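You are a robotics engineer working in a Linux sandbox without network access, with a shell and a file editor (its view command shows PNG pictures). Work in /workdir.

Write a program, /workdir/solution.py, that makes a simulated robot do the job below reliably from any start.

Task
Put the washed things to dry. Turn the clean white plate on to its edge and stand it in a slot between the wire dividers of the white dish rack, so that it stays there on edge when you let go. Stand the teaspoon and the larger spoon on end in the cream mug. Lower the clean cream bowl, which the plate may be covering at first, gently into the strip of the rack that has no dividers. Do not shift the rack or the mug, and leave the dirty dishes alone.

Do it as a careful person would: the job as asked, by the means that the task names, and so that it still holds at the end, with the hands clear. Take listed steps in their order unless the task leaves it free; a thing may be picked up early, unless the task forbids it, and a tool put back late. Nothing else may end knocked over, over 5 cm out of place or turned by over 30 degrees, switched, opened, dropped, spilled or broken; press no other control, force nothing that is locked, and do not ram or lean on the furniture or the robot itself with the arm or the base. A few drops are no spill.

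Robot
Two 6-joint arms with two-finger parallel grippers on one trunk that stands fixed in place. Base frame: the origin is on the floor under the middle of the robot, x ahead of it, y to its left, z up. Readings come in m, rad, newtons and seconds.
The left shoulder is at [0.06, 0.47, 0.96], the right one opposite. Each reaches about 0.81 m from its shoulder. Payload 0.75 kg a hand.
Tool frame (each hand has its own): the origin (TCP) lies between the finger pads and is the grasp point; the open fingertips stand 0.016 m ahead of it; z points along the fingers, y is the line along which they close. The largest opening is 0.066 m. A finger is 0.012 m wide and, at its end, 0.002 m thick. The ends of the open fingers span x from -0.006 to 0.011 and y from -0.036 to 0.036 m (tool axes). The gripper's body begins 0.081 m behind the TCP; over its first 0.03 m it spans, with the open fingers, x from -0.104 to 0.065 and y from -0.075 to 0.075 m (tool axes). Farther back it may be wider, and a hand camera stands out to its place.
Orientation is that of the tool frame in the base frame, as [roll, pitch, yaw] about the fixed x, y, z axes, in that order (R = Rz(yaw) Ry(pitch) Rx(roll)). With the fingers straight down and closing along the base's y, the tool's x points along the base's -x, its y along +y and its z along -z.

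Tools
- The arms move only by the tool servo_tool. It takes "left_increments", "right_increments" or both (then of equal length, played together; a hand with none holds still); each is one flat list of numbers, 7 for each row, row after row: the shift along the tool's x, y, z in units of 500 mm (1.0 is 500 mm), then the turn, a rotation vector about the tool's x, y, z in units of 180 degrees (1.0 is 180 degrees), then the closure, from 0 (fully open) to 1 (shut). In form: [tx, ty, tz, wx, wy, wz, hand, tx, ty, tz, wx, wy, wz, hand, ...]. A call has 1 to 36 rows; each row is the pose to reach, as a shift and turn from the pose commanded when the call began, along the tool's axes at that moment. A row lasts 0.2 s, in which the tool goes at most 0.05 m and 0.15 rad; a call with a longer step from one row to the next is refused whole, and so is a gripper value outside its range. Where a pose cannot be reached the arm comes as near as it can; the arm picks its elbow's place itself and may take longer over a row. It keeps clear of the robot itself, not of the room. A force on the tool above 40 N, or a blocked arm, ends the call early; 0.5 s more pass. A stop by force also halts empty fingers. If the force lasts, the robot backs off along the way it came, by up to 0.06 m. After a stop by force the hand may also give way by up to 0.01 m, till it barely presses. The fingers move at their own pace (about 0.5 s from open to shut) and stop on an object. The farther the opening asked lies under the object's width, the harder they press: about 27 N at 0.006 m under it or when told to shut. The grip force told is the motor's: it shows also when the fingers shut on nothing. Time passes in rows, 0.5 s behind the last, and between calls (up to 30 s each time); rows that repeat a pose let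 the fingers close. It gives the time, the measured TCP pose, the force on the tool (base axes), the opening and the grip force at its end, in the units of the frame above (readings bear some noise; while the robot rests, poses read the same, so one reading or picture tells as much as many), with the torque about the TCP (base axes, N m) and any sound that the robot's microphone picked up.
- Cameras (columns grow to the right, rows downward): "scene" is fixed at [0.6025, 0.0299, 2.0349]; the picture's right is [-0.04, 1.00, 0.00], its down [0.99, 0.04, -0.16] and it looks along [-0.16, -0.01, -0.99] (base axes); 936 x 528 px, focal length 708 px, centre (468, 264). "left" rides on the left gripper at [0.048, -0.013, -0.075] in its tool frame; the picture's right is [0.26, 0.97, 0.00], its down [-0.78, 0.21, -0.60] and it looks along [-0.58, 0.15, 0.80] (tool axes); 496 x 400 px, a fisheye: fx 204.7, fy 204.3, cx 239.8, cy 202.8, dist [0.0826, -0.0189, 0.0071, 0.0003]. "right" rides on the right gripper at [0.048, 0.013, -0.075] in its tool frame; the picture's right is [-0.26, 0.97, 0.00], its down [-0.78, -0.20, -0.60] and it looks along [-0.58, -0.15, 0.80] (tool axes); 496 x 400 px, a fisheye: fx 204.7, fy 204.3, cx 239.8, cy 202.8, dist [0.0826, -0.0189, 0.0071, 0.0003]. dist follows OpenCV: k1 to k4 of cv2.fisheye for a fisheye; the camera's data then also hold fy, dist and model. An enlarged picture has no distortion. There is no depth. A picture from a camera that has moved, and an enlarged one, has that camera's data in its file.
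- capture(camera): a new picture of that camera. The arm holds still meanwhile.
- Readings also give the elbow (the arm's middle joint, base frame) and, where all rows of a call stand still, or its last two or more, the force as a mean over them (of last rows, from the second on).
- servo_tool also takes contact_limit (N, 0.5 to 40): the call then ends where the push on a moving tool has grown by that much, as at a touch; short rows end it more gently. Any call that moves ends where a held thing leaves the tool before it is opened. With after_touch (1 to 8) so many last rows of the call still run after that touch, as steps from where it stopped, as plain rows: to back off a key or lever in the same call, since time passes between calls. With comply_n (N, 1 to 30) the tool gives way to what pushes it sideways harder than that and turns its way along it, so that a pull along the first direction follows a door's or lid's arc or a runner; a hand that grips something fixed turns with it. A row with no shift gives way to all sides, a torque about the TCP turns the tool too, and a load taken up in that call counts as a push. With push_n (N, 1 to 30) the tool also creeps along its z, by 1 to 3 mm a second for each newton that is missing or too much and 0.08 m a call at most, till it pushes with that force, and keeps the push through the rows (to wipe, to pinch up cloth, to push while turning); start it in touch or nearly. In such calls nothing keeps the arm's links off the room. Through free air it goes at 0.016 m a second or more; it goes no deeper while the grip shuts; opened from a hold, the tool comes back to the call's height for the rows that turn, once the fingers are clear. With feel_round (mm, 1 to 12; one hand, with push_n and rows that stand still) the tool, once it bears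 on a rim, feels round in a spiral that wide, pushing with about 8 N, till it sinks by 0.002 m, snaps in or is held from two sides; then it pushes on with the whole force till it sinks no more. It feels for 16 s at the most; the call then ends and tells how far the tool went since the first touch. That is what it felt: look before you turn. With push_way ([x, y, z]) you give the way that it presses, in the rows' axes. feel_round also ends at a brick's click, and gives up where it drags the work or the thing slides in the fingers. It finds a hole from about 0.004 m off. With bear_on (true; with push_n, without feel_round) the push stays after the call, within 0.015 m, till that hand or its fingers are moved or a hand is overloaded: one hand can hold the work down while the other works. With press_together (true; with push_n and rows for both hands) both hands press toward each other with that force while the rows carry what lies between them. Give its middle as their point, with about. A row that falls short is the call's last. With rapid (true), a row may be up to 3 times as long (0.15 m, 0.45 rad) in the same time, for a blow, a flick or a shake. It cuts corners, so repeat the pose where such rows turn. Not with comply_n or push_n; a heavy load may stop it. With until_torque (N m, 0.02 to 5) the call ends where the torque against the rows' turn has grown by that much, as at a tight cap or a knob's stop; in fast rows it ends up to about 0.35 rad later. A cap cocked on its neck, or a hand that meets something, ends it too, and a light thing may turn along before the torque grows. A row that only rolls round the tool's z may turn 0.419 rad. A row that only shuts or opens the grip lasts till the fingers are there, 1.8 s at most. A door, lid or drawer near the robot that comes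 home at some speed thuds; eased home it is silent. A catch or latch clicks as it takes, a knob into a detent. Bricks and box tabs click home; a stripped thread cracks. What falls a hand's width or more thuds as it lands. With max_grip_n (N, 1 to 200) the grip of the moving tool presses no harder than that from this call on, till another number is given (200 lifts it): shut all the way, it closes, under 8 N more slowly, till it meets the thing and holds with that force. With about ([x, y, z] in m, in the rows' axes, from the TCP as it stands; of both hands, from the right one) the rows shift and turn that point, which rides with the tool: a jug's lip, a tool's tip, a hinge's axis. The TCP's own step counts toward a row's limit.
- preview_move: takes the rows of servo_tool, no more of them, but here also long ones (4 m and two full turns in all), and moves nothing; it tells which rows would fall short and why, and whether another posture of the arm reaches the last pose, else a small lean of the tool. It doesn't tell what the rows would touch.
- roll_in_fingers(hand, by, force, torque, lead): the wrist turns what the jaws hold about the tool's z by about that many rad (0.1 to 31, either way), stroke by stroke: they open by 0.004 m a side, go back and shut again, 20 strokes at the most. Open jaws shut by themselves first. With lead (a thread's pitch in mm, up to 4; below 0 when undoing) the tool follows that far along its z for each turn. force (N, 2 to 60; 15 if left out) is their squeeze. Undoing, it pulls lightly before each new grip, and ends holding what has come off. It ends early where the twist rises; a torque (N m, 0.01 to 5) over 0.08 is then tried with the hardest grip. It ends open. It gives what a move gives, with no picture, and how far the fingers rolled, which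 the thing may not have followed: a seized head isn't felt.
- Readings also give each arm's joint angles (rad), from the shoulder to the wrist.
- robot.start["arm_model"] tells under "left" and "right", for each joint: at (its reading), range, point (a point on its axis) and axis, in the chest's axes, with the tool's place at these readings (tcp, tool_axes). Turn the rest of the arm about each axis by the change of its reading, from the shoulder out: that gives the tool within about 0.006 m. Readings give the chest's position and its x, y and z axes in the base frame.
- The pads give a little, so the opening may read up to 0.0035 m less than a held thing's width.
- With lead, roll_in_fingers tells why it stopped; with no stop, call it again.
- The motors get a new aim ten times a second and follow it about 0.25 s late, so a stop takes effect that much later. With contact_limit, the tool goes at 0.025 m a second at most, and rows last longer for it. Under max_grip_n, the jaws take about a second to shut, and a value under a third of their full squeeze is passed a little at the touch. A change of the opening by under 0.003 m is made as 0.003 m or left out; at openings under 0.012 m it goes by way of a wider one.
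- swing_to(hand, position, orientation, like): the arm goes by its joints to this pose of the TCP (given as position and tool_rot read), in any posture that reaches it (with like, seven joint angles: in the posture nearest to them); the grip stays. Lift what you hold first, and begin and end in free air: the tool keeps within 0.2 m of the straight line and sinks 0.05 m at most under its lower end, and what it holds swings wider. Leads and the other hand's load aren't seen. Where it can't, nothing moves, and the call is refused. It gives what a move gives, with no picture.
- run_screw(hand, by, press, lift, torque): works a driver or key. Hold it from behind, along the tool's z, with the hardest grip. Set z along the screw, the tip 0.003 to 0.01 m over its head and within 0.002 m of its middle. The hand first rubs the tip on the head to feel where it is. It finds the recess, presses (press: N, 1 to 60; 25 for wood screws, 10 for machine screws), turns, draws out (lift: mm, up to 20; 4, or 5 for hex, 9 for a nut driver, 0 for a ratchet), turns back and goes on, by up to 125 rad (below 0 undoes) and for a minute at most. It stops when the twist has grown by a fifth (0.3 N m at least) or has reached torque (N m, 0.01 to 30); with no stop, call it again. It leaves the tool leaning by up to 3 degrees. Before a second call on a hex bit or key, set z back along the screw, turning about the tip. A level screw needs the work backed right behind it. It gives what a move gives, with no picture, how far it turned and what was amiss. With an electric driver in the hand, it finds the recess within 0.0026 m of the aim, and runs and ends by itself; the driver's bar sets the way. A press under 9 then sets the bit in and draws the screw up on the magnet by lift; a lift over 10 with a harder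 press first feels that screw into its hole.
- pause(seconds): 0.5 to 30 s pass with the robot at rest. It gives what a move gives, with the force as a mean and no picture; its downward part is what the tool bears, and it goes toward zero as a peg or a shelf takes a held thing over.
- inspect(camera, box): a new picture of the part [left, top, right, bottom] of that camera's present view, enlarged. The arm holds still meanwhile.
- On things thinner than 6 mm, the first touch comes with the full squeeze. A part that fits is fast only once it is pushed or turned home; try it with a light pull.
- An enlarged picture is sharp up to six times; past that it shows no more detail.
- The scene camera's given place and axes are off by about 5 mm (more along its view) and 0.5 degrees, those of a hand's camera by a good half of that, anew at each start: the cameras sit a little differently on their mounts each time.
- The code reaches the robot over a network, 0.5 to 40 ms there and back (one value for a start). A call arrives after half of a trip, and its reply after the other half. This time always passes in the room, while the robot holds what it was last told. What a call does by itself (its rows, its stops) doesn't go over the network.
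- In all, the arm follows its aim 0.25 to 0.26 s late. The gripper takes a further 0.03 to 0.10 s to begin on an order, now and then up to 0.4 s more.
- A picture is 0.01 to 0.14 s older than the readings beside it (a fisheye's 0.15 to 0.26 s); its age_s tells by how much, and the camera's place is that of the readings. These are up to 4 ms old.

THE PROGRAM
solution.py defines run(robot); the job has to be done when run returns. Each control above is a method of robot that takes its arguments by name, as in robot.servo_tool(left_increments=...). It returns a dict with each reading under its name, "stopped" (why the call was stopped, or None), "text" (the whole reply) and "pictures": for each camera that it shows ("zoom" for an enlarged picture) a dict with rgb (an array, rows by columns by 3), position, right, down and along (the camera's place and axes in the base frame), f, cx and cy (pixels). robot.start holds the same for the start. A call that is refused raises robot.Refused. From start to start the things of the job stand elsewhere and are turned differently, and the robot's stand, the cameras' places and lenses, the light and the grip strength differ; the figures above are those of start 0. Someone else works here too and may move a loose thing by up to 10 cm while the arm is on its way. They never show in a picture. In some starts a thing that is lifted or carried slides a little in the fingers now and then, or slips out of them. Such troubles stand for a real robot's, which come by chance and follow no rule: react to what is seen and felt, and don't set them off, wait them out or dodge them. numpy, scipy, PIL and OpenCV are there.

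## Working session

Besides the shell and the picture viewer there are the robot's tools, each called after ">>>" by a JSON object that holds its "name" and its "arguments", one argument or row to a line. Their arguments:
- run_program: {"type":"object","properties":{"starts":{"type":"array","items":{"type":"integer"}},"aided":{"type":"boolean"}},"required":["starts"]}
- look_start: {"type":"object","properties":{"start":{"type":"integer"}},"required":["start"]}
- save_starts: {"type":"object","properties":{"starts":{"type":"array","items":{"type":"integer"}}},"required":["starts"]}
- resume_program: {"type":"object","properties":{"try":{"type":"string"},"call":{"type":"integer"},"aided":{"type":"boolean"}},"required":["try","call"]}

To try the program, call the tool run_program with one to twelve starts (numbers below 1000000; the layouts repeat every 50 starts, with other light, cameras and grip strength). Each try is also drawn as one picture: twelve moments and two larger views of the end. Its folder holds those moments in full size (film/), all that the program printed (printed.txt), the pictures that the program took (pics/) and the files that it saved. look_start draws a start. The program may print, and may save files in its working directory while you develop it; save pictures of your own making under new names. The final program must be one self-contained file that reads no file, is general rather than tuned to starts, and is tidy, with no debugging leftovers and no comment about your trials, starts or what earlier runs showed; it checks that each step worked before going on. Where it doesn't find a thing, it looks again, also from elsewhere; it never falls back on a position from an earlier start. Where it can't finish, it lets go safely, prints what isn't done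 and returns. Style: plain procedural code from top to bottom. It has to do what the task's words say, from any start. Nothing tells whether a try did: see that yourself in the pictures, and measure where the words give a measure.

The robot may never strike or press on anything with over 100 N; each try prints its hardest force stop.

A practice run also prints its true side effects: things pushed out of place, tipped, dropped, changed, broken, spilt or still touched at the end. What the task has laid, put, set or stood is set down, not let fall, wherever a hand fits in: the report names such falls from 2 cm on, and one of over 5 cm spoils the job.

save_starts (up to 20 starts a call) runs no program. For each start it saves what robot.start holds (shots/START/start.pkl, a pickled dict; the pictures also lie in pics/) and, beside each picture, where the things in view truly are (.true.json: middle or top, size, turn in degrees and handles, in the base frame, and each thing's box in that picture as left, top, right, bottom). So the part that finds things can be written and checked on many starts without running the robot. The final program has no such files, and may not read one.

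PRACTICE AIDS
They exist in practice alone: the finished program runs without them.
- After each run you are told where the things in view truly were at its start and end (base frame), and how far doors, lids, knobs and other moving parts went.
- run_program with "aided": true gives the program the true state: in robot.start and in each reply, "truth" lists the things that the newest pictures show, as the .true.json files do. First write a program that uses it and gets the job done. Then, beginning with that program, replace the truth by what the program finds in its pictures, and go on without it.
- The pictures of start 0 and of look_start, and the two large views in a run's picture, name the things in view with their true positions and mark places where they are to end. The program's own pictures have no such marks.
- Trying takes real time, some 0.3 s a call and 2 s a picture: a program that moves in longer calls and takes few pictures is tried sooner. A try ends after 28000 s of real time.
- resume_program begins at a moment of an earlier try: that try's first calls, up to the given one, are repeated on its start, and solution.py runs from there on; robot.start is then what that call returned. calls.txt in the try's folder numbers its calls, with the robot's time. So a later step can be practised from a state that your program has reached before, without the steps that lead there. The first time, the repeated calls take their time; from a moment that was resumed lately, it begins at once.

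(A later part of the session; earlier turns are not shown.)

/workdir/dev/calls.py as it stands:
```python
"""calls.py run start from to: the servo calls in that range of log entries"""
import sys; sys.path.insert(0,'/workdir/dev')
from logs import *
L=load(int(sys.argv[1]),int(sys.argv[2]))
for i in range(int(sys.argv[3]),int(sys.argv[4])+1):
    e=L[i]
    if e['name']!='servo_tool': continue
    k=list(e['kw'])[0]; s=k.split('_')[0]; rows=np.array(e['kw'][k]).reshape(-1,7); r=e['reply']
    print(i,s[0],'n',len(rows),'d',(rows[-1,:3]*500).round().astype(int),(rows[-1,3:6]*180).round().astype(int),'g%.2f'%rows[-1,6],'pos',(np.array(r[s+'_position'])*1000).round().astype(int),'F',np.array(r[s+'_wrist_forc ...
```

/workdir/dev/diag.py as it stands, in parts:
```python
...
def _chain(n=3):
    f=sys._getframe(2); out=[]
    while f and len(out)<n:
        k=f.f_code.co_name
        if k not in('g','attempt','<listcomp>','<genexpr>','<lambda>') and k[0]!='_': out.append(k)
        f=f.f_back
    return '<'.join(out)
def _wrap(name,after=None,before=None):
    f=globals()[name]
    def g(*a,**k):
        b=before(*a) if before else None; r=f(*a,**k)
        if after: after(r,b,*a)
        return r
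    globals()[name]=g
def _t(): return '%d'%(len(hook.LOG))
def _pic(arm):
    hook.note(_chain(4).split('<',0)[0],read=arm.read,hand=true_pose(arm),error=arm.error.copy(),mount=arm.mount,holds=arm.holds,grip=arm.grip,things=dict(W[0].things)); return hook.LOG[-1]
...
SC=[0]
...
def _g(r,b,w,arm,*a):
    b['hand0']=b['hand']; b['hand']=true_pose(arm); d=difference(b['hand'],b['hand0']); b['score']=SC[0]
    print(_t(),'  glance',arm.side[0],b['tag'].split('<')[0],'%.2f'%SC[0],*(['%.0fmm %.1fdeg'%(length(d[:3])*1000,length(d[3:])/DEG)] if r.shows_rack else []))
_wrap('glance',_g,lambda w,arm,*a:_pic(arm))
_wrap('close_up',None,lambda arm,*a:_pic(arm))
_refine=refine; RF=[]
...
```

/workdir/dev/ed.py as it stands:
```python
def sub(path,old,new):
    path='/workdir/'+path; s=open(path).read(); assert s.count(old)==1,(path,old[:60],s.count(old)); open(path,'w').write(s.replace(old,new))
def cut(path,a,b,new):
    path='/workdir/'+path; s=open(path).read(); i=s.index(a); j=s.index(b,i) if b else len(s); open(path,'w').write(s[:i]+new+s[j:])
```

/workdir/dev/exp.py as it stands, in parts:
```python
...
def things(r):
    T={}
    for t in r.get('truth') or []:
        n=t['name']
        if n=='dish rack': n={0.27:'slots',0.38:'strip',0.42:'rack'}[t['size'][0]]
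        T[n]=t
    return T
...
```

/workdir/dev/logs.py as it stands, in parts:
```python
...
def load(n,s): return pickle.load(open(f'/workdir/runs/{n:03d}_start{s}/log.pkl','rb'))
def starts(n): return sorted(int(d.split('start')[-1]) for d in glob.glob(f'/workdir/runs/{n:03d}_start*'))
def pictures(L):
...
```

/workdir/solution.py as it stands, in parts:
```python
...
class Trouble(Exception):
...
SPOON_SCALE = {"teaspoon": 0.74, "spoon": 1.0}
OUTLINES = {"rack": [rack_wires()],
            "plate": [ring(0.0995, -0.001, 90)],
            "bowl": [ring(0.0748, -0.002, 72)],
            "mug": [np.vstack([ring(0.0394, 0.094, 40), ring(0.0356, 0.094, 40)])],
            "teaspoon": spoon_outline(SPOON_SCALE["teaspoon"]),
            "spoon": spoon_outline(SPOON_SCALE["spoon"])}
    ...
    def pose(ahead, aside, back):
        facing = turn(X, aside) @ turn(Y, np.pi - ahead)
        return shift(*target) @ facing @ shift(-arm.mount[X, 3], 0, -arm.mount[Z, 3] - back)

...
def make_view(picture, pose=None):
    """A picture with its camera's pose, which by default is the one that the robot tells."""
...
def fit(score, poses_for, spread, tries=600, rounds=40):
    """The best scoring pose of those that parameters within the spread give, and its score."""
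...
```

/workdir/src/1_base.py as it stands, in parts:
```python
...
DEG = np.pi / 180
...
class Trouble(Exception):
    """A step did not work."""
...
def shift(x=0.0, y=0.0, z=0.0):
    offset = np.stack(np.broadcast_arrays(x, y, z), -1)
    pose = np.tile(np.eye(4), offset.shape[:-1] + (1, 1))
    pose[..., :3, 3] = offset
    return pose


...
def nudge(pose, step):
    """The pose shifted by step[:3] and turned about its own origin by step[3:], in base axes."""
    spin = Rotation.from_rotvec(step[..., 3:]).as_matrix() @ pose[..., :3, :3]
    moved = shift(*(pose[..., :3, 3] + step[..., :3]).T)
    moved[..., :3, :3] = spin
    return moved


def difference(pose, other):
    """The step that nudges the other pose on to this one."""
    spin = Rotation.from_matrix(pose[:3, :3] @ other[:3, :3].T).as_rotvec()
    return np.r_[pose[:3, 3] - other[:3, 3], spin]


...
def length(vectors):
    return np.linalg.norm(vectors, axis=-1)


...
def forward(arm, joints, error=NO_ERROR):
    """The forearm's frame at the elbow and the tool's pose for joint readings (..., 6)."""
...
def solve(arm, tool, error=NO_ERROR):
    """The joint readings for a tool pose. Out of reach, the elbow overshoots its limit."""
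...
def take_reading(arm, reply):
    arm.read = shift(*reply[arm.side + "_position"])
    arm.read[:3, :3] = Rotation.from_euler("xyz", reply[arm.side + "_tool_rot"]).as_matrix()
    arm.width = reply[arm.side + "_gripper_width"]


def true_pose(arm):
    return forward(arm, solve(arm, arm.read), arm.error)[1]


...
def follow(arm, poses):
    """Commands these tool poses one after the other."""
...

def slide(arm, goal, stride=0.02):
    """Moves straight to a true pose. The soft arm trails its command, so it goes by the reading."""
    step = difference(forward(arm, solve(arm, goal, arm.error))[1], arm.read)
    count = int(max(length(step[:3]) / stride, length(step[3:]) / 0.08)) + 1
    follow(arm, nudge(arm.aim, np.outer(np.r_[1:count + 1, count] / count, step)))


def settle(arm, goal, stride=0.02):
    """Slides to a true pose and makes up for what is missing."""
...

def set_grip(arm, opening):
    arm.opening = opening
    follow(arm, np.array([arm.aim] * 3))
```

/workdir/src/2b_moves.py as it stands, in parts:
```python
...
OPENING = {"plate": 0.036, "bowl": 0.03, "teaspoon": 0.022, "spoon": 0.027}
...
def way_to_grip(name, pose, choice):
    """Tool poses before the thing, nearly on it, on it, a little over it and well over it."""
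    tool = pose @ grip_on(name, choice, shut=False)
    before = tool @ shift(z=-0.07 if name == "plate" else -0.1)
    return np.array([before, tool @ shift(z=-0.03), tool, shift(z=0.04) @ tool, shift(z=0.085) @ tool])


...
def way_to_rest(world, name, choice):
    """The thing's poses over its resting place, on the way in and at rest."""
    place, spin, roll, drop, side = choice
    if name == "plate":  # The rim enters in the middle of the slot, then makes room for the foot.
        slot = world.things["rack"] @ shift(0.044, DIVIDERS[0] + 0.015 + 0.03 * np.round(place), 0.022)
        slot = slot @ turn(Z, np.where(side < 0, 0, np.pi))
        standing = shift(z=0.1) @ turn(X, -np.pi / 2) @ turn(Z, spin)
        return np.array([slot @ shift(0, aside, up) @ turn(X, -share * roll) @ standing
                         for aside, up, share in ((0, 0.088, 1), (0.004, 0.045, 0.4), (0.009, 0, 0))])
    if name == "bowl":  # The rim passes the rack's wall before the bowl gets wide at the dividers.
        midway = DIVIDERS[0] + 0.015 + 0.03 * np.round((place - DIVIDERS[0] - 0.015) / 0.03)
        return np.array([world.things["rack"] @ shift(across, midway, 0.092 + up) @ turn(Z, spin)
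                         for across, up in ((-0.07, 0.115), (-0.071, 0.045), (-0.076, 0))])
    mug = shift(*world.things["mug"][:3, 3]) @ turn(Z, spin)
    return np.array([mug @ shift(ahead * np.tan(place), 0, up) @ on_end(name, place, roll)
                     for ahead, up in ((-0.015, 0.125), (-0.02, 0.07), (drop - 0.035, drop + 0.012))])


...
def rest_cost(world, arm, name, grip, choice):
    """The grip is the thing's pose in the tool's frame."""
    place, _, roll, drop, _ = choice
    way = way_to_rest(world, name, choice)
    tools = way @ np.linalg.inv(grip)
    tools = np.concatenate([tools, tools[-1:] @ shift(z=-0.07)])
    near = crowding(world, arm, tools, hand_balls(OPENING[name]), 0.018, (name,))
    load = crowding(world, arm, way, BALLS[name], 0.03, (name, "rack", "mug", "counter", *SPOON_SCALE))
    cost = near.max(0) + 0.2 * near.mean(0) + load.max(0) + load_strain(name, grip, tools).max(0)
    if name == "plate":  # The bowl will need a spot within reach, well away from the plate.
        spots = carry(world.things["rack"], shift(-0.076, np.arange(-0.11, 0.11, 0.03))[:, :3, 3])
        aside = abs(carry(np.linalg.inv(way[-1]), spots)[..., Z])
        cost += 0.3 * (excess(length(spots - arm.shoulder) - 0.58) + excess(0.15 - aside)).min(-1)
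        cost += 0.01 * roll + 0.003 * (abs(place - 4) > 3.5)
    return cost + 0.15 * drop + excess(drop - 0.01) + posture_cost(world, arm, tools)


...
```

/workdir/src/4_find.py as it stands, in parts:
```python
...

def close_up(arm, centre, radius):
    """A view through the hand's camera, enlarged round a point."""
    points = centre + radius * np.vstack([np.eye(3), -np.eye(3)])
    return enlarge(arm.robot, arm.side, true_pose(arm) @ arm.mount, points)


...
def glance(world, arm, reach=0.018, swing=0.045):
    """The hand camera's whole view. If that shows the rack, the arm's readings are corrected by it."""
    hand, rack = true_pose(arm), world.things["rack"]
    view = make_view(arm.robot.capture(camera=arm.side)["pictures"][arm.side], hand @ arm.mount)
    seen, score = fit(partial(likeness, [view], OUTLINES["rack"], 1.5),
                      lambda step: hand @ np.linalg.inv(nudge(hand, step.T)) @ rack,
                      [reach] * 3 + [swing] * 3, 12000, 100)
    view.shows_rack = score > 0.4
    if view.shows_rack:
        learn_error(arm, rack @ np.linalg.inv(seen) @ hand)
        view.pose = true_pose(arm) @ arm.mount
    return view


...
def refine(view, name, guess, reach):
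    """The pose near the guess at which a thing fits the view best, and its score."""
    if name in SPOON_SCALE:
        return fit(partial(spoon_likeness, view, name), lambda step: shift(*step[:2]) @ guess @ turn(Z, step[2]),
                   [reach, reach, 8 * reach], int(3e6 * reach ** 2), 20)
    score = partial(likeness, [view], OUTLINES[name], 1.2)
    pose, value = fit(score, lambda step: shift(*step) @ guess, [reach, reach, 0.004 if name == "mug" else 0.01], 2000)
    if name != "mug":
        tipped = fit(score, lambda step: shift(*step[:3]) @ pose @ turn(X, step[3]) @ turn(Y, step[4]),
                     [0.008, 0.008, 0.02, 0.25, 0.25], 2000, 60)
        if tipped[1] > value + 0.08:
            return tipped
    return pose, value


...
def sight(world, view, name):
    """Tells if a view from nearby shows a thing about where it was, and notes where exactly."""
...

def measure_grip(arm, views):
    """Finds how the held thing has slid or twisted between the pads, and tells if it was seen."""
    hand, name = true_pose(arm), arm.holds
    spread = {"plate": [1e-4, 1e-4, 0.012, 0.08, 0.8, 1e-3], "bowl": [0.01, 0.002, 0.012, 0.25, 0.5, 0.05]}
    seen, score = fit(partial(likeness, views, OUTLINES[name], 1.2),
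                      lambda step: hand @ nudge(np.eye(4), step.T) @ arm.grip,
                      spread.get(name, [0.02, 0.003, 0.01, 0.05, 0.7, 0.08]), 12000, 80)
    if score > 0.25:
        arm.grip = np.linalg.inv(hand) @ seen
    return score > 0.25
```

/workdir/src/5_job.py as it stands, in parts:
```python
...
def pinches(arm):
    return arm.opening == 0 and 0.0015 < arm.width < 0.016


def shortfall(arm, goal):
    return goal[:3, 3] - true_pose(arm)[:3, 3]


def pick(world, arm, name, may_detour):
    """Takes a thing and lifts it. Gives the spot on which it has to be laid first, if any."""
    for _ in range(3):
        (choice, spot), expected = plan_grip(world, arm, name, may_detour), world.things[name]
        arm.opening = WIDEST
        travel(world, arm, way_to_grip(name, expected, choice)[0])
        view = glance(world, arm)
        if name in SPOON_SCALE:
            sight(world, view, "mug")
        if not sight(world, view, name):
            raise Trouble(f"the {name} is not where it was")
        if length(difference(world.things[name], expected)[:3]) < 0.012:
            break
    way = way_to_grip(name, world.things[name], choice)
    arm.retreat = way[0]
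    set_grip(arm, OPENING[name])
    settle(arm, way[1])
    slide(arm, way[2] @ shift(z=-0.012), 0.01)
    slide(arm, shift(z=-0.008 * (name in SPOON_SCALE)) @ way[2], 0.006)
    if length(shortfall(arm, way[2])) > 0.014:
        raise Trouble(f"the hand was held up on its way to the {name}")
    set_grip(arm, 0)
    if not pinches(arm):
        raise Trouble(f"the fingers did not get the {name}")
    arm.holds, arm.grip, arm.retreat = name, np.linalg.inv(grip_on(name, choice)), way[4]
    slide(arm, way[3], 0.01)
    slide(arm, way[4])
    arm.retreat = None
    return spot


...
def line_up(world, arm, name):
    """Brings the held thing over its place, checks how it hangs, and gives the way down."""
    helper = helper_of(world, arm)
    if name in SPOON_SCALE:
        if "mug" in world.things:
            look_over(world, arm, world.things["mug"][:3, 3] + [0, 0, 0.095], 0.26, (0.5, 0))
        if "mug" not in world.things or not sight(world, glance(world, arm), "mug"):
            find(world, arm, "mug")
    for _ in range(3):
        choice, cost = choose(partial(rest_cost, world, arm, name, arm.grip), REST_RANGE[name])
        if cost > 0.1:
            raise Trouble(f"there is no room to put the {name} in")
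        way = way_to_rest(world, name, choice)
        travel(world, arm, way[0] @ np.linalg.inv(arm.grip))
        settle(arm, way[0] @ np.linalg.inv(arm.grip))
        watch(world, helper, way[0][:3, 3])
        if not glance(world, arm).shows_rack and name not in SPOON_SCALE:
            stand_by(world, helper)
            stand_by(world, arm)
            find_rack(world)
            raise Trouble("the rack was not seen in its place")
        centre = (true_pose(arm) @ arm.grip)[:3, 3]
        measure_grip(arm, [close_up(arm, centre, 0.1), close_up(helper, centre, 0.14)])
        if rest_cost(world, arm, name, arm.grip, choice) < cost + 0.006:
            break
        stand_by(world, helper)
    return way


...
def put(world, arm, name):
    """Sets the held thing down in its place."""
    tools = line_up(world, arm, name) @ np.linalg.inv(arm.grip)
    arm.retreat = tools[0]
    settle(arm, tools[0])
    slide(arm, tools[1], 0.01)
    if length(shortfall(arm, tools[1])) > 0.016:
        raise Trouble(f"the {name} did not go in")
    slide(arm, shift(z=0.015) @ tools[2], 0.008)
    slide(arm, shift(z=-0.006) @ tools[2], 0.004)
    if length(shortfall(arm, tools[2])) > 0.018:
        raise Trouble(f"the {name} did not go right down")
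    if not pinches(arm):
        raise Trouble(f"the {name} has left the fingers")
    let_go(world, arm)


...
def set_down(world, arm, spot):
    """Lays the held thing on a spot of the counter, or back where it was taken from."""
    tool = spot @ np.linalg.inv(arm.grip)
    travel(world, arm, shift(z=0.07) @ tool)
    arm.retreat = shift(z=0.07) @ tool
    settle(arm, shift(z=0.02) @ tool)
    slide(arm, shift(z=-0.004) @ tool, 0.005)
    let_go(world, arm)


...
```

View /workdir/view/a.png

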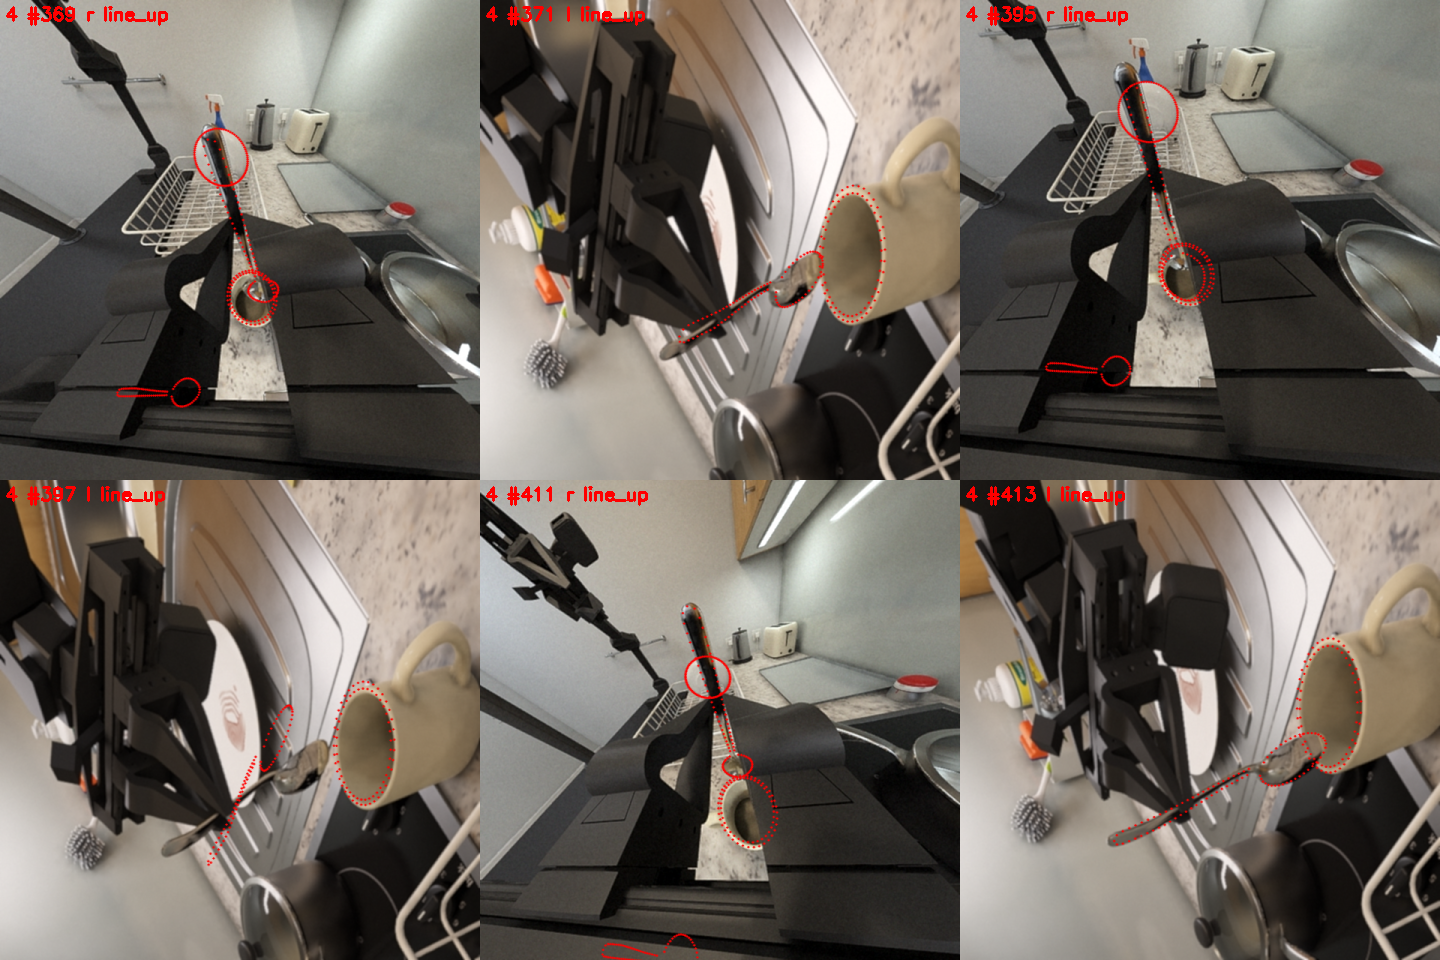

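```bash
cd /workdir
cat dev/ed.py; PYTHONPATH=dev python3 - <<'EOF'
from ed import *
sub('src/1_base.py','''    arm.width = reply[arm.side + "_gripper_width"]
''','''    arm.width, arm.support = reply[arm.side + "_gripper_width"], reply[arm.side + "_wrist_force"][Z]
''')
cut('src/1_base.py','def slide(','def set_grip(','''def reading_at(arm, pose):
    return forward(arm, solve(arm, pose, arm.error))[1]


def stepped(start, step, stride):
    count = int(max(length(step[:3]) / stride, length(step[3:]) / 0.08)) + 1
    return nudge(start, np.outer(np.arange(1, count + 1) / count, step))


def slide(arm, goal, stride=0.02):
    """Moves straight to a true pose. The soft arm trails its command, so it goes by the reading."""
    follow(arm, stepped(arm.aim, difference(reading_at(arm, goal), arm.read), stride))


def creep(arm, way, stride):
    """Goes through true poses in short steps, till they end or the hand bears on something.

    The way to the first pose is free; it takes up the joints' friction. From there on the command
    makes up for little more, so that the hand does not shove what it brushes.
    """
    lag, leeway = difference(arm.aim, arm.read), np.r_[[0.005] * 3, [2 * DEG] * 3]
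    for leg, (start, end) in enumerate(zip([true_pose(arm), *way], way)):
        for wanted in reading_at(arm, stepped(start, difference(end, start), stride if leg else 0.006)):
            height = arm.read[Z, 3]
            follow(arm, nudge(wanted, lag)[None])
            lag = lag + 0.7 * difference(wanted, arm.read)
            if leg == 0:
                free_lag, free_support = lag, arm.support
            elif arm.support > free_support + 8 and height - arm.read[Z, 3] < stride / 2:
                return follow(arm, shift(z=[stride / 2]) @ arm.aim)
            lag, free_support = np.clip(lag, free_lag - leeway, free_lag + leeway), min(free_support, arm.support)


''')
sub('src/2b_moves.py','''((-0.07, 0.115), (-0.071, 0.045), (-0.076, 0))])''','''((-0.073, 0.115), (-0.073, 0.026), (-0.078, 0.021), (-0.078, 0))])''')
sub('src/2b_moves.py','''    tools = np.concatenate([tools, tools[-1:] @ shift(z=-0.07)])
''','''    tools = np.concatenate([shift(z=0.03) @ tools[:1], tools, tools[-1:] @ shift(z=-0.07)])
''')
cut('src/4_find.py','def measure_grip(',None,'''def measure_grip(arm, helper):
    """Finds how the held thing has slid or twisted between the pads.

    The helper's camera sees it before and after a short lift; the difference hides the background.
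    """
    name, start = arm.holds, true_pose(arm)
    centre = (start @ arm.grip)[:3, 3] + [0, 0, 0.01]
    views = [close_up(helper, centre, 0.14)]
    slide(arm, shift(z=0.03) @ start)
    views.append(close_up(helper, centre, 0.14))
    hand = true_pose(arm)
    views[0].image = views[1].image = views[1].image - views[0].image + 128
    views[0].pose = hand @ np.linalg.inv(start) @ views[0].pose
    if name != "plate":
        views.append(close_up(arm, (hand @ arm.grip)[:3, 3], 0.1))
    spread = {"plate": [1e-4, 1e-4, 0.012, 1e-3, 0.8, 1e-3], "bowl": [0.01, 0.002, 0.012, 0.25, 0.5, 0.05]}
    seen, score = fit(partial(likeness, views, OUTLINES[name], 1.5),
                      lambda step: hand @ nudge(np.eye(4), step.T) @ arm.grip,
                      spread.get(name, [0.02, 0.003, 0.01, 0.05, 0.7, 0.08]), 12000, 80)
    if score > 0.25:
        arm.grip = np.linalg.inv(hand) @ seen
''')
cut('src/5_job.py','    way = way_to_grip(name, world.things[name], choice)\n','    if length(shortfall(arm, way[2]))','''    arm.retreat = true_pose(arm)
    set_grip(arm, OPENING[name])
    slide(arm, way_to_grip(name, world.things[name], choice)[1])
    if not sight(world, snapshot(arm), name):
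        raise Trouble(f"the {name} has been moved")
    way = way_to_grip(name, world.things[name], choice)
    beyond = [shift(z=-0.008) @ way[2]] if name in SPOON_SCALE else []
    creep(arm, [way[2] @ shift(z=-0.012), way[2], *beyond], 0.003)
''')
sub('src/5_job.py','''        view = glance(world, arm)
        if name in SPOON_SCALE:
            sight(world, view, "mug")
        if not sight(world, view, name):''','''        if not sight(world, glance(world, arm), name):''')
sub('src/5_job.py','''        settle(arm, way[0] @ np.linalg.inv(arm.grip))
''','')
sub('src/5_job.py','''        centre = (true_pose(arm) @ arm.grip)[:3, 3]
        measure_grip(arm, [close_up(arm, centre, 0.1), close_up(helper, centre, 0.14)])
''','''        measure_grip(arm, helper)
''')
cut('src/5_job.py','    settle(arm, tools[0])\n','    if not pinches(arm):\n        raise Trouble(f"the {name} has left','''    creep(arm, [*tools, shift(z=-0.008) @ tools[-1]], 0.004)
    if length(shortfall(arm, tools[-1])) > 0.018:
        raise Trouble(f"the {name} did not go right down")
''')
sub('src/5_job.py','''    settle(arm, shift(z=0.02) @ tool)
    slide(arm, shift(z=-0.004) @ tool, 0.005)
''','''    creep(arm, [shift(z=0.02) @ tool, shift(z=-0.008) @ tool], 0.003)
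''')
sub('src/4_find.py','''def close_up(arm''','''def snapshot(arm):
    return make_view(arm.robot.capture(camera=arm.side)["pictures"][arm.side], true_pose(arm) @ arm.mount)


def close_up(arm''')
sub('src/4_find.py','''    hand, rack = true_pose(arm), world.things["rack"]
    view = make_view(arm.robot.capture(camera=arm.side)["pictures"][arm.side], hand @ arm.mount)
''','''    view, hand, rack = snapshot(arm), true_pose(arm), world.things["rack"]
''')
sub('src/4_find.py','0.004 if name == "mug"','1e-4 if name == "mug"')
sub('dev/diag.py',"_wrap('close_up',","_snapshot=snapshot\ndef snapshot(arm):\n    if _chain(1)!='glance': _pic(arm)\n    return _snapshot(arm)\n_wrap('close_up',")
sub('dev/diag.py',"""print(_t(),'  glance',arm.side[0],b['tag'].split('<')[0],'%.2f'%SC[0],*(['%.0fmm %.1fdeg'%(length(d[:3])*1000,length(d[3:])/DEG)] if r.shows_rack else []))""","""print(_t(),'  glance',arm.side[0],b['tag'].split('<')[0],'%.2f'%SC[0],*(['%.0fmm %.1fdeg'%(length(d[:3])*1000,length(d[3:])/DEG)] if r.shows_rack else []))""")
EOF
grep -n settle src/*; python3 dev/build.py diag; python3 -c "import ast;ast.parse(open('/workdir/solution.py').read())"; tail -5 src/4_find.py
```

```text
def sub(path,old,new):
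    path='/workdir/'+path; s=open(path).read(); assert s.count(old)==1,(path,old[:60],s.count(old)); open(path,'w').write(s.replace(old,new))
def cut(path,a,b,new):
    path='/workdir/'+path; s=open(path).read(); i=s.index(a); j=s.index(b,i) if b else len(s); open(path,'w').write(s[:i]+new+s[j:])
    seen, score = fit(partial(likeness, views, OUTLINES[name], 1.5),
                      lambda step: hand @ nudge(np.eye(4), step.T) @ arm.grip,
                      spread.get(name, [0.02, 0.003, 0.01, 0.05, 0.7, 0.08]), 12000, 80)
    if score > 0.25:
        arm.grip = np.linalg.inv(hand) @ seen
```

>>> {"name": "run_program", "arguments": {
  "starts": [4,1,9,22],
  "aided": true
}}

```text
start 4: the program ran to its end; ended at 705 s after 482 calls; force stops 0; side effects: none; picture: runs/018_start4/film.png
truly, at the start (base frame, m): side plate middle [0.46, 0.43, 0.972], turned -90.0 degrees; dish rack top [0.448, 0.09, 0.924], turned -90.0 degrees; teaspoon middle [0.339, -0.353, 0.907], turned -4.0 degrees; drying mug top [0.509, -0.291, 0.907], turned -175.0 degrees; spoon middle [0.309, -0.295, 0.909], turned -180.0 degrees; cereal bowl middle [0.46, 0.43, 0.934], turned -90.0 degrees; dish rack top [0.317, 0.05, 0.924], turned -90.0 degrees; dish rack middle [0.4, 0.05, 0.963], turned -90.0 degrees; mug middle [0.491, -0.293, 0.947], turned -175.0 degrees; dish cloth middle [0.39, -0.697, 0.904], its own corners [[0.253, -0.58, 0.903], [0.267, -0.831, 0.904], [0.526, -0.817, 0.905], [0.509, -0.561, 0.903]], 100% lying open; front ring knob middle [0.613, -0.309, 0.913], turned to 0.0 degrees (shut 0.0, open 270.0)
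truly, at the end (base frame, m): side plate middle [0.442, 0.164, 1.02], turned -7.0 degrees; dish rack top [0.448, 0.087, 0.924], turned -90.0 degrees; teaspoon middle [0.514, -0.266, 0.973], turned -104.0 degrees; drying mug top [0.509, -0.291, 0.907], turned -175.0 degrees; spoon middle [0.489, -0.271, 0.983], turned -58.0 degrees; cereal bowl middle [0.322, -0.059, 0.958], turned 150.0 degrees; dish rack top [0.317, 0.048, 0.924], turned -90.0 degrees; spray bottle trigger middle [0.364, 0.711, 1.125], turned to -0.0 degrees (shut 0.0, open 20.0); mug middle [0.491, -0.293, 0.947], turned -175.0 degrees; spray bottle middle [0.4, 0.705, 1.035], turned -10.0 degrees; front ring knob middle [0.613, -0.309, 0.913], turned to 0.0 degrees (shut 0.0, open 270.0)
truly, parts that move: front ring knob turns from 0 (shut) to 270 (open) degrees: 0 at the start, 0 to 0 on the way, 0 at the end; dishwasher program dial turns from 0 (shut) to 240 (open) degrees: 0 at the start, 0 to 0 on the way, 0 at the end; spray bottle trigger turns from 0 (shut) to 20 (open) degrees: -0 at the start, -0 to -0 on the way, -0 at the end; back ring knob turns from 0 (shut) to 270 (open) degrees: 0 at the start, 0 to 0 on the way, 0 at the end; kitchen scale tare button slides from 0 (shut) to 2 (open) mm: -0 at the start, -0 to -0 on the way, -0 at the end; top drawer slides from 0 (shut) to 475 (open) mm: 0 at the start, 0 to 0 on the way, 0 at the end; kettle switch turns from 0 (shut) to 14 (open) degrees: 0 at the start, 0 to 0 on the way, 0 at the end; second drawer slides from 0 (shut) to 475 (open) mm: 0 at the start, 0 to 0 on the way, 0 at the end

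start 1: the program ran to its end; ended at 894 s after 588 calls; force stops 0; side effects: none; picture: runs/018_start1/film.png
truly, at the start (base frame, m): side plate middle [0.46, 0.38, 0.972], turned -90.0 degrees; teaspoon middle [0.37, -0.32, 0.907], turned -180.0 degrees; spoon middle [0.309, -0.345, 0.909], turned -180.0 degrees; cereal bowl middle [0.46, 0.38, 0.934], turned -90.0 degrees; dish rack top [0.485, -0.015, 0.924], turned 85.0 degrees; spray bottle trigger middle [0.364, 0.661, 1.125], turned to -0.0 degrees (shut 0.0, open 20.0); spray bottle middle [0.4, 0.655, 1.035], turned -10.0 degrees; mug middle [0.48, -0.318, 0.947], turned -90.0 degrees; kitchen scale tare button middle [0.299, 0.765, 0.919], slid to -0.0 (shut 0.0, open 0.002); dish cloth middle [0.39, -0.747, 0.904], its own corners [[0.253, -0.63, 0.903], [0.267, -0.881, 0.904], [0.526, -0.867, 0.905], [0.509, -0.611, 0.903]], 100% lying open; front ring knob middle [0.613, -0.359, 0.913], turned to 0.0 degrees (shut 0.0, open 270.0); kitchen scale middle [0.385, 0.82, 0.909], turned -90.0 degrees; kettle switch middle [0.596, 0.718, 0.938], turned to 0.0 degrees (shut 0.0, open 14.0)
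truly, at the end (base frame, m): side plate middle [0.447, 0.378, 0.974], turned -89.0 degrees; dish rack top [0.351, -0.044, 0.924], turned 85.0 degrees; teaspoon middle [0.482, -0.275, 0.973], turned -118.0 degrees; drying mug top [0.48, -0.3, 0.907], turned -90.0 degrees; spoon middle [0.467, -0.276, 0.983], turned -57.0 degrees; cereal bowl middle [0.471, 0.381, 0.934], turned -104.0 degrees; dish rack top [0.485, -0.015, 0.924], turned 85.0 degrees; spray bottle trigger middle [0.364, 0.661, 1.125], turned to -0.0 degrees (shut 0.0, open 20.0); spray bottle middle [0.4, 0.655, 1.035], turned -10.0 degrees; mug middle [0.48, -0.318, 0.947], turned -90.0 degrees; front ring knob middle [0.613, -0.359, 0.913], turned to 0.0 degrees (shut 0.0, open 270.0); cooker hood low fan button middle [0.604, -0.428, 1.562], slid to -0.0 (shut 0.0, open 0.002); cooker hood high fan button middle [0.604, -0.463, 1.562], slid to -0.0 (shut 0.0, open 0.002)
truly, parts that move: spray bottle trigger turns from 0 (shut) to 20 (open) degrees: -0 at the start, -0 to -0 on the way, -0 at the end; kitchen scale tare button slides from 0 (shut) to 2 (open) mm: -0 at the start, -0 to -0 on the way, -0 at the end; front ring knob turns from 0 (shut) to 270 (open) degrees: 0 at the start, 0 to 0 on the way, 0 at the end; kettle switch turns from 0 (shut) to 14 (open) degrees: 0 at the start, 0 to 0 on the way, 0 at the end; dishwasher program dial turns from 0 (shut) to 240 (open) degrees: 0 at the start, 0 to 0 on the way, 0 at the end; back ring knob turns from 0 (shut) to 270 (open) degrees: 0 at the start, 0 to 0 on the way, 0 at the end; cooker hood low fan button slides from 0 (shut) to 2 (open) mm: -0 at the start, -0 to -0 on the way, -0 at the end; cooker hood high fan button slides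 from 0 (shut) to 2 (open) mm: -0 at the start, -0 to -0 on the way, -0 at the end

start 9: the program ran to its end; ended at 386 s after 282 calls; force stops 0; side effects: none; picture: runs/018_start9/film.png
truly, at the start (base frame, m): side plate middle [0.56, 0.38, 0.972], turned -90.0 degrees; dish rack top [0.548, 0.04, 0.924], turned -90.0 degrees; teaspoon middle [0.578, -0.284, 0.907], turned -138.0 degrees; drying mug top [0.613, -0.39, 0.907], turned -95.0 degrees; spoon middle [0.409, -0.345, 0.909], turned -180.0 degrees; cereal bowl middle [0.56, 0.38, 0.934], turned -90.0 degrees; dish rack top [0.417, 0.0, 0.924], turned -90.0 degrees; spray bottle trigger middle [0.464, 0.661, 1.125], turned to -0.0 degrees (shut 0.0, open 20.0); spray bottle middle [0.5, 0.655, 1.035], turned -10.0 degrees; dishwasher program dial middle [0.363, -0.413, 0.782], turned to 0.0 degrees (shut 0.0, open 240.0); mug middle [0.611, -0.408, 0.947], turned -95.0 degrees; kitchen scale tare button middle [0.399, 0.765, 0.919], slid to -0.0 (shut 0.0, open 0.002); dish cloth middle [0.49, -0.747, 0.904], its own corners [[0.353, -0.63, 0.903], [0.367, -0.881, 0.904], [0.626, -0.867, 0.905], [0.609, -0.611, 0.903]], 100% lying open
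truly, at the end (base frame, m): side plate middle [0.539, 0.147, 1.02], turned -8.0 degrees; dish rack top [0.548, 0.04, 0.924], turned -90.0 degrees; teaspoon middle [0.483, -0.427, 0.907], turned -32.0 degrees; drying mug top [0.613, -0.39, 0.907], turned -95.0 degrees; spoon middle [0.493, -0.297, 0.909], turned -175.0 degrees; cereal bowl middle [0.56, 0.38, 0.934], turned -91.0 degrees; dish rack top [0.417, 0.0, 0.924], turned -90.0 degrees; mug middle [0.611, -0.408, 0.947], turned -95.0 degrees; spray bottle middle [0.5, 0.655, 1.035], turned -10.0 degrees; front ring knob middle [0.713, -0.359, 0.913], turned to 0.0 degrees (shut 0.0, open 270.0); cooker hood light button middle [0.704, -0.378, 1.562], slid to -0.0 (shut 0.0, open 0.002)
truly, parts that move: spray bottle trigger turns from 0 (shut) to 20 (open) degrees: -0 at the start, -0 to -0 on the way, -0 at the end; dishwasher program dial turns from 0 (shut) to 240 (open) degrees: 0 at the start, 0 to 0 on the way, 0 at the end; kitchen scale tare button slides from 0 (shut) to 2 (open) mm: -0 at the start, -0 to -0 on the way, -0 at the end; front ring knob turns from 0 (shut) to 270 (open) degrees: 0 at the start, 0 to 0 on the way, 0 at the end; cooker hood light button slides from 0 (shut) to 2 (open) mm: -0 at the start, -0 to -0 on the way, -0 at the end; kettle switch turns from 0 (shut) to 14 (open) degrees: 0 at the start, 0 to 0 on the way, 0 at the end; kettle lid turns from 0 (shut) to 82 (open) degrees: -0 at the start, -0 to -0 on the way, -0 at the end; top drawer slides from 0 (shut) to 475 (open) mm: 0 at the start, 0 to 0 on the way, 0 at the end

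start 22: the program ran to its end; ended at 420 s after 292 calls; force stops 0; side effects: none; picture: runs/018_start22/film.png
truly, at the start (base frame, m): side plate middle [0.46, 0.43, 0.972], turned -90.0 degrees; dish rack top [0.448, 0.09, 0.924], turned -90.0 degrees; teaspoon middle [0.344, -0.192, 0.907], turned 178.0 degrees; drying mug top [0.5, -0.372, 0.907], turned 114.0 degrees; spoon middle [0.309, -0.295, 0.909], turned -180.0 degrees; dish rack top [0.317, 0.05, 0.924], turned -90.0 degrees; mug middle [0.493, -0.356, 0.947], turned 114.0 degrees; dish rack middle [0.4, 0.05, 0.963], turned -90.0 degrees; dish cloth middle [0.39, -0.697, 0.904], its own corners [[0.253, -0.58, 0.903], [0.267, -0.831, 0.904], [0.526, -0.817, 0.905], [0.509, -0.561, 0.903]], 100% lying open; front ring knob middle [0.613, -0.309, 0.913], turned to 0.0 degrees (shut 0.0, open 270.0)
truly, at the end (base frame, m): side plate middle [0.439, 0.166, 1.02], turned -3.0 degrees; dish rack top [0.448, 0.089, 0.924], turned -90.0 degrees; teaspoon middle [0.517, -0.358, 0.972], turned -161.0 degrees; drying mug top [0.5, -0.372, 0.907], turned 114.0 degrees; spoon middle [0.309, -0.295, 0.909], turned -180.0 degrees; cereal bowl middle [0.46, 0.43, 0.934], turned -90.0 degrees; dish rack top [0.317, 0.049, 0.924], turned -90.0 degrees; mug middle [0.493, -0.356, 0.947], turned 114.0 degrees; spray bottle trigger middle [0.364, 0.711, 1.125], turned to -0.0 degrees (shut 0.0, open 20.0); spray bottle middle [0.4, 0.705, 1.035], turned -10.0 degrees; front ring knob middle [0.613, -0.309, 0.913], turned to 0.0 degrees (shut 0.0, open 270.0); cooker hood low fan button middle [0.604, -0.379, 1.562], slid to -0.0 (shut 0.0, open 0.002); cooker hood light button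 middle [0.604, -0.329, 1.562], slid to -0.0 (shut 0.0, open 0.002); cooker hood high fan button middle [0.604, -0.414, 1.562], slid to -0.0 (shut 0.0, open 0.002); dishwasher program dial middle [0.263, -0.363, 0.782], turned to 0.0 degrees (shut 0.0, open 240.0)
truly, parts that move: front ring knob turns from 0 (shut) to 270 (open) degrees: 0 at the start, 0 to 0 on the way, 0 at the end; dishwasher program dial turns from 0 (shut) to 240 (open) degrees: 0 at the start, 0 to 0 on the way, 0 at the end; spray bottle trigger turns from 0 (shut) to 20 (open) degrees: -0 at the start, -0 to -0 on the way, -0 at the end; kitchen scale tare button slides from 0 (shut) to 2 (open) mm: -0 at the start, -0 to -0 on the way, -0 at the end; back ring knob turns from 0 (shut) to 270 (open) degrees: 0 at the start, 0 to 0 on the way, 0 at the end; cooker hood light button slides from 0 (shut) to 2 (open) mm: -0 at the start, -0 to -0 on the way, -0 at the end; top drawer slides from 0 (shut) to 475 (open) mm: 0 at the start, 0 to 0 on the way, 0 at the end; kettle switch turns from 0 (shut) to 14 (open) degrees: 0 at the start, 0 to 0 on the way, 0 at the end
```

```bash
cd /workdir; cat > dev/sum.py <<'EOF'
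"""sum.py run [starts] [-k keywords]: short digest of out.txt"""
import sys,glob,re
n=int(sys.argv[1]); a=[x for x in sys.argv[2:] if x[0].isdigit()]; kw=[x for x in sys.argv[2:] if not x[0].isdigit()] or ['Trouble','PLACE','Not put','Error','File']
for d in sorted(glob.glob(f'/workdir/runs/{n:03d}_start*'),key=lambda d:int(d.split('start')[-1])):
    s=d.split('start')[-1]
    if a and s not in a: continue
    print('==',s); last=''; t=''
    for l in open(d+'/out.txt'):
        l=re.sub(r' +',' ',l.strip()).replace('[ ','[')
        if l[:1].isdigit(): t=l.split()[0]
        if any(k in l for k in kw) or kw==['all'] and 'glance' not in l: print((l if l[:1].isdigit() else '~'+t+' '+l)[:135])
EOF
python3 dev/sum.py 18 4 22 all
```

```text
== 4
2 rack 0.45 [0.405 0.045 0.9 ] [0. 0.]
30 recognise plate 3 best 0.76 other 0.50 [0.466 0.425 0.986] tilt 0 err [0 0 4]
30 recognise bowl 3 best 0.00 other 0.39 NONE
30 choose 0.002 [0.21 0.31 0.15 0. -0.43 6.86 1.04 0. 0. -0.68]
35 sight plate 0.72 True [4. -3. -5.] 0deg err [4 -2 0]
39 sight plate 0.75 True [-0. 0. 0.] 0deg err [4 -2 0]
48 short pick [0. 0. 0.] w 0.036
51 choose 0.001 [7.06 1.04 0. 0. -0.98]
67 grip plate 0.25 [-0. 0. -5.] [-0. 3. -0.] err [-1 0 1]
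99 short put [1. -1. -1.] w 0.0039
112 IN PLACE plate 0.32 err [0 -1 3] true [0.442, 0.164, 1.02] 81
130 recognise mug 3 best 0.70 other 0.44 [0.513 -0.293 0.9 ] tilt 0 err [-2 2 1]
130 recognise spoon 3 best 0.49 other 0.38 [0.317 -0.296 0.9 ] tilt 0 err [4 2 0]
130 recognise teaspoon 3 best 0.50 other 0.45 [0.345 -0.353 0.9 ] tilt 0 err [2 3 0]
130 choose 0.001 [-0.03 0. 0.17 -0. -0.99 0.17 1.79 0.01 0. 0.14]
133 sight teaspoon 0.49 True [3. -1. 0.] 1deg err [5 2 0]
137 sight teaspoon 0.09 False [0. 0. 0.] 0deg err [-37 38 0]
~137 Trouble: the teaspoon has been moved
157 recognise mug 3 best 0.69 other 0.34 [0.516 -0.294 0.9 ] tilt 0 err [1 1 1]
157 recognise spoon 3 best 0.50 other 0.39 [0.318 -0.296 0.9 ] tilt 0 err [4 2 0]
157 recognise teaspoon 3 best 0.56 other 0.46 [0.389 -0.389 0.9 ] tilt 0 err [4 3 0]
157 choose 0.002 [-0.03 -0. 0.12 -0. -0.05 0.19 1.73 -0.04 0. 0.41]
160 sight teaspoon 0.52 True [-2. -2. 0.] 1deg err [2 0 0]
164 sight teaspoon 0.41 True [-3. 1. 0.] 0deg err [-1 1 0]
174 short pick [0. -0. -4.] w 0.0229
181 sight mug 0.58 True [0. 1. 0.] 0deg err [1 2 1]
181 choose 0.001 [0.19 1.47 0. 0. -0.59]
198 grip teaspoon 0.37 [2. -1. 2.] [-1. -4. 0.] err [5 2 -4]
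234 short put [-0. 0. -4.] w 0.0069
247 IN PLACE teaspoon 0.48 err [4 1 -5] true [0.509, -0.268, 0.972] 70
249 choose 0.002 [-0.02 0.02 0.08 0. -0.49 0.27 2.54 0.74 0. 0.98]
254 sight spoon 0.32 True [-7. -4. 0.] 1deg err [-3 -3 0]
258 sight spoon 0.27 False [0. 0. 0.] 0deg err [-3 -3 0]
~258 Trouble: the spoon has been moved
280 recognise mug 3 best 0.00 other 0.68 NONE
280 recognise spoon 3 best 0.50 other 0.40 [0.321 -0.296 0.9 ] tilt 0 err [7 2 0]
291 recognise mug 5 best 0.00 other 0.68 NONE
291 recognise spoon 5 best 0.53 other 0.40 [0.316 -0.298 0.9 ] tilt 0 err [2 0 0]
302 recognise mug 7 best 0.00 other 0.72 NONE
302 recognise spoon 7 best 0.53 other 0.40 [0.316 -0.298 0.9 ] tilt 0 err [2 0 0]
~302 Trouble: the mug is not to be seen
321 recognise mug 3 best 0.00 other 0.70 NONE
321 recognise spoon 3 best 0.50 other 0.38 [0.32 -0.296 0.9 ] tilt 0 err [7 2 0]
332 recognise mug 5 best 0.00 other 0.70 NONE
332 recognise spoon 5 best 0.54 other 0.38 [0.32 -0.296 0.9 ] tilt 0 err [7 3 0]
343 recognise mug 7 best 0.00 other 0.74 NONE
343 recognise spoon 7 best 0.54 other 0.46 [0.317 -0.298 0.9 ] tilt 0 err [4 1 0]
~343 Trouble: the mug is not to be seen
362 recognise mug 3 best 0.00 other 0.68 NONE
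362 recognise spoon 3 best 0.49 other 0.39 [0.321 -0.299 0.9 ] tilt 0 err [7 0 0]
373 recognise mug 5 best 0.00 other 0.68 NONE
373 recognise spoon 5 best 0.52 other 0.39 [0.316 -0.297 0.9 ] tilt 0 err [3 2 0]
384 recognise mug 7 best 0.75 other 0.40 [0.511 -0.293 0.9 ] tilt 0 err [-3 2 1]
384 recognise spoon 7 best 0.52 other 0.39 [0.316 -0.296 0.9 ] tilt 0 err [3 2 0]
384 choose 0.002 [-0.02 0.04 0.03 -0. -0.89 0.32 2.38 0.42 0. -0.76]
389 sight spoon 0.30 True [10. 0. 0.] 0deg err [12 2 0]
393 sight spoon 0.31 True [8. 2. 0.] 2deg err [21 4 0]
405 short pick [-1. -1. -3.] w 0.0266
413 sight mug 0.46 True [4. 1. 0.] 0deg err [1 3 1]
413 choose 0.001 [0.38 2.38 0.79 0. 0.33]
429 grip spoon 0.44 [-20. 1. 3.] [-0. -3. -2.] err [6 2 -4]
464 short put [4. 0. -1.] w 0.01
477 IN PLACE spoon 0.51 err [6 -3 -4] true [0.489, -0.271, 0.983] 56
496 recognise bowl 3 best 0.69 other 0.38 [0.464 0.43 0.968] tilt 4 err [-3 5 0]
496 choose 0.001 [0.57 0.24 -0.01 0. -0.93 -0.05 -1.96 0. 0. 0.48]
500 sight bowl 0.53 True [2. -7. -6.] 0deg err [-1 -1 -6]
504 sight bowl 0.52 True [2. 1. -10.] 5deg err [4 -1 -16]
517 short pick [-1. 1. -1.] w 0.0298
520 choose 0.001 [-0.06 -1.94 0. 0. 0.25]
535 grip bowl 0.43 [2. 2. -11.] [10. -1. 2.] err [0 0 -3]
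536 choose 0.000 [-0.12 -2.07 0. 0. -1. ]
549 grip bowl 0.42 [-1. 2. 1.] [-0. 1. 0.] err [0 -3 -5]
588 short put [1. 0. -10.] w 0.0093
601 IN PLACE bowl 0.58 err [1 3 0] true [0.322, -0.059, 0.958] 0
~601 All four things are put to dry.
~601 cpu 113 calls 606
== 22
2 rack 0.77 [0.394 0.063 0.9 ] [0. 0.]
29 recognise plate 3 best 0.75 other 0.51 [0.452 0.443 0.982] tilt 0 err [-1 0 0]
29 recognise bowl 3 best 0.00 other 0.39 NONE
29 choose 0.002 [0.18 0.31 0.13 0. -0.58 7.01 1.07 0. 0. -0.85]
34 sight plate 0.73 True [3. -2. -0.] 0deg err [2 -2 0]
38 sight plate 0.74 True [0. -1. 1.] 0deg err [3 -3 1]
46 short pick [-1. -1. -1.] w 0.036
49 choose 0.001 [6.67 1.07 0. 0. -0.95]
64 grip plate 0.21 [-0. 0. 0.] [0. 0. 0.] err [8 -4 -2]
76 short put [2. 5. -74.] w 0.0038
~76 Trouble: the plate did not go right down
79 choose 0.000 [6.81 1.07 0. 0. -1. ]
91 grip plate 0.23 [-0. 0. 0.] [0. 0. 0.] err [16 -3 -3]
122 short put [1. -0. 2.] w 0.0038
134 IN PLACE plate 0.37 err [-1 0 2] true [0.439, 0.166, 1.02] 81
152 recognise mug 3 best 0.71 other 0.34 [0.496 -0.357 0.9 ] tilt 0 err [0 2 1]
152 recognise spoon 3 best 0.51 other 0.40 [0.313 -0.28 0.9 ] tilt 0 err [9 1 0]
152 recognise teaspoon 3 best 0.61 other 0.46 [0.342 -0.177 0.9 ] tilt 0 err [4 1 0]
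152 choose 0.025 [-0.02 -0.5 0.45 -0.21 -0.05 0.18 1.64 0.74 0.01 -0.11]
152 choose 0.025 [0.01 -0.52 0.04 -0. 0.86 0.07 -0.23 -1.6 0.79]
157 sight teaspoon 0.33 True [13. -4. 0.] 4deg err [17 -3 0]
157 choose 0.023 [-0.02 -0.49 0.36 -0.23 -0.64 0.19 -0.46 0.71 0.01 -0.11]
157 choose 0.021 [0.01 -0.52 -0.1 0. 0.57 -0. -0.25 -0.59 0.42]
161 sight teaspoon 0.40 True [-12. -1. 0.] 1deg err [4 -4 0]
161 choose 0.022 [-0.02 -0.49 0.32 -0.2 -0.22 0.22 1.19 0.76 0.01 0.53]
161 choose 0.019 [0.01 -0.52 -0.05 0. 0.3 0.03 -0.25 -0.76 -0.42]
164 sight teaspoon 0.37 True [-1. 1. 0.] 3deg err [3 -4 0]
168 sight teaspoon 0.30 True [-3. 2. 0.] 1deg err [0 -1 0]
179 short pick [-2. -0. -2.] w 0.0222
205 choose 0.002 [-0.03 -0. 0.11 0. -0.61 0.19 0.92 0.02 0. -0.08]
210 sight teaspoon 0.39 True [-8. -7. 0.] 2deg err [2 0 1]
214 sight teaspoon 0.45 True [5. -5. 0.] 1deg err [7 -5 1]
225 short pick [-0. -0. 1.] w 0.0227
233 sight mug 0.52 True [4. -2. -0.] 0deg err [3 0 0]
233 choose 0.001 [0.19 1.25 0. 0. 0.91]
250 grip teaspoon 0.45 [1. -1. 3.] [0. -7. -2.] err [5 -1 2]
286 short put [-0. 0. 5.] w 0.0014
~286 Trouble: the teaspoon has left the fingers
~286 Trouble: the left arm stopped in row 9 (left hand): the arm was blocked; the commanded pose is now the measured one
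~286 Trouble: the left arm fell short
~286 Trouble: the left arm fell short
~286 Trouble: the left arm fell short
~286 Trouble: the left arm fell short
~286 Trouble: the left arm fell short
~286 Trouble: the left arm fell short
~286 Trouble: the left arm fell short
~286 Trouble: the left arm fell short
~286 Trouble: the left arm fell short
~286 Trouble: the left arm fell short
~286 Trouble: the left arm fell short
~286 Trouble: the left arm fell short
~286 Trouble: the left arm fell short
~286 Trouble: the left arm fell short
~286 Trouble: the left arm fell short
~286 Trouble: the left arm fell short
~286 Trouble: the left arm fell short
~286 Not put to dry: teaspoon, spoon, bowl
~286 cpu 69 calls 334
```

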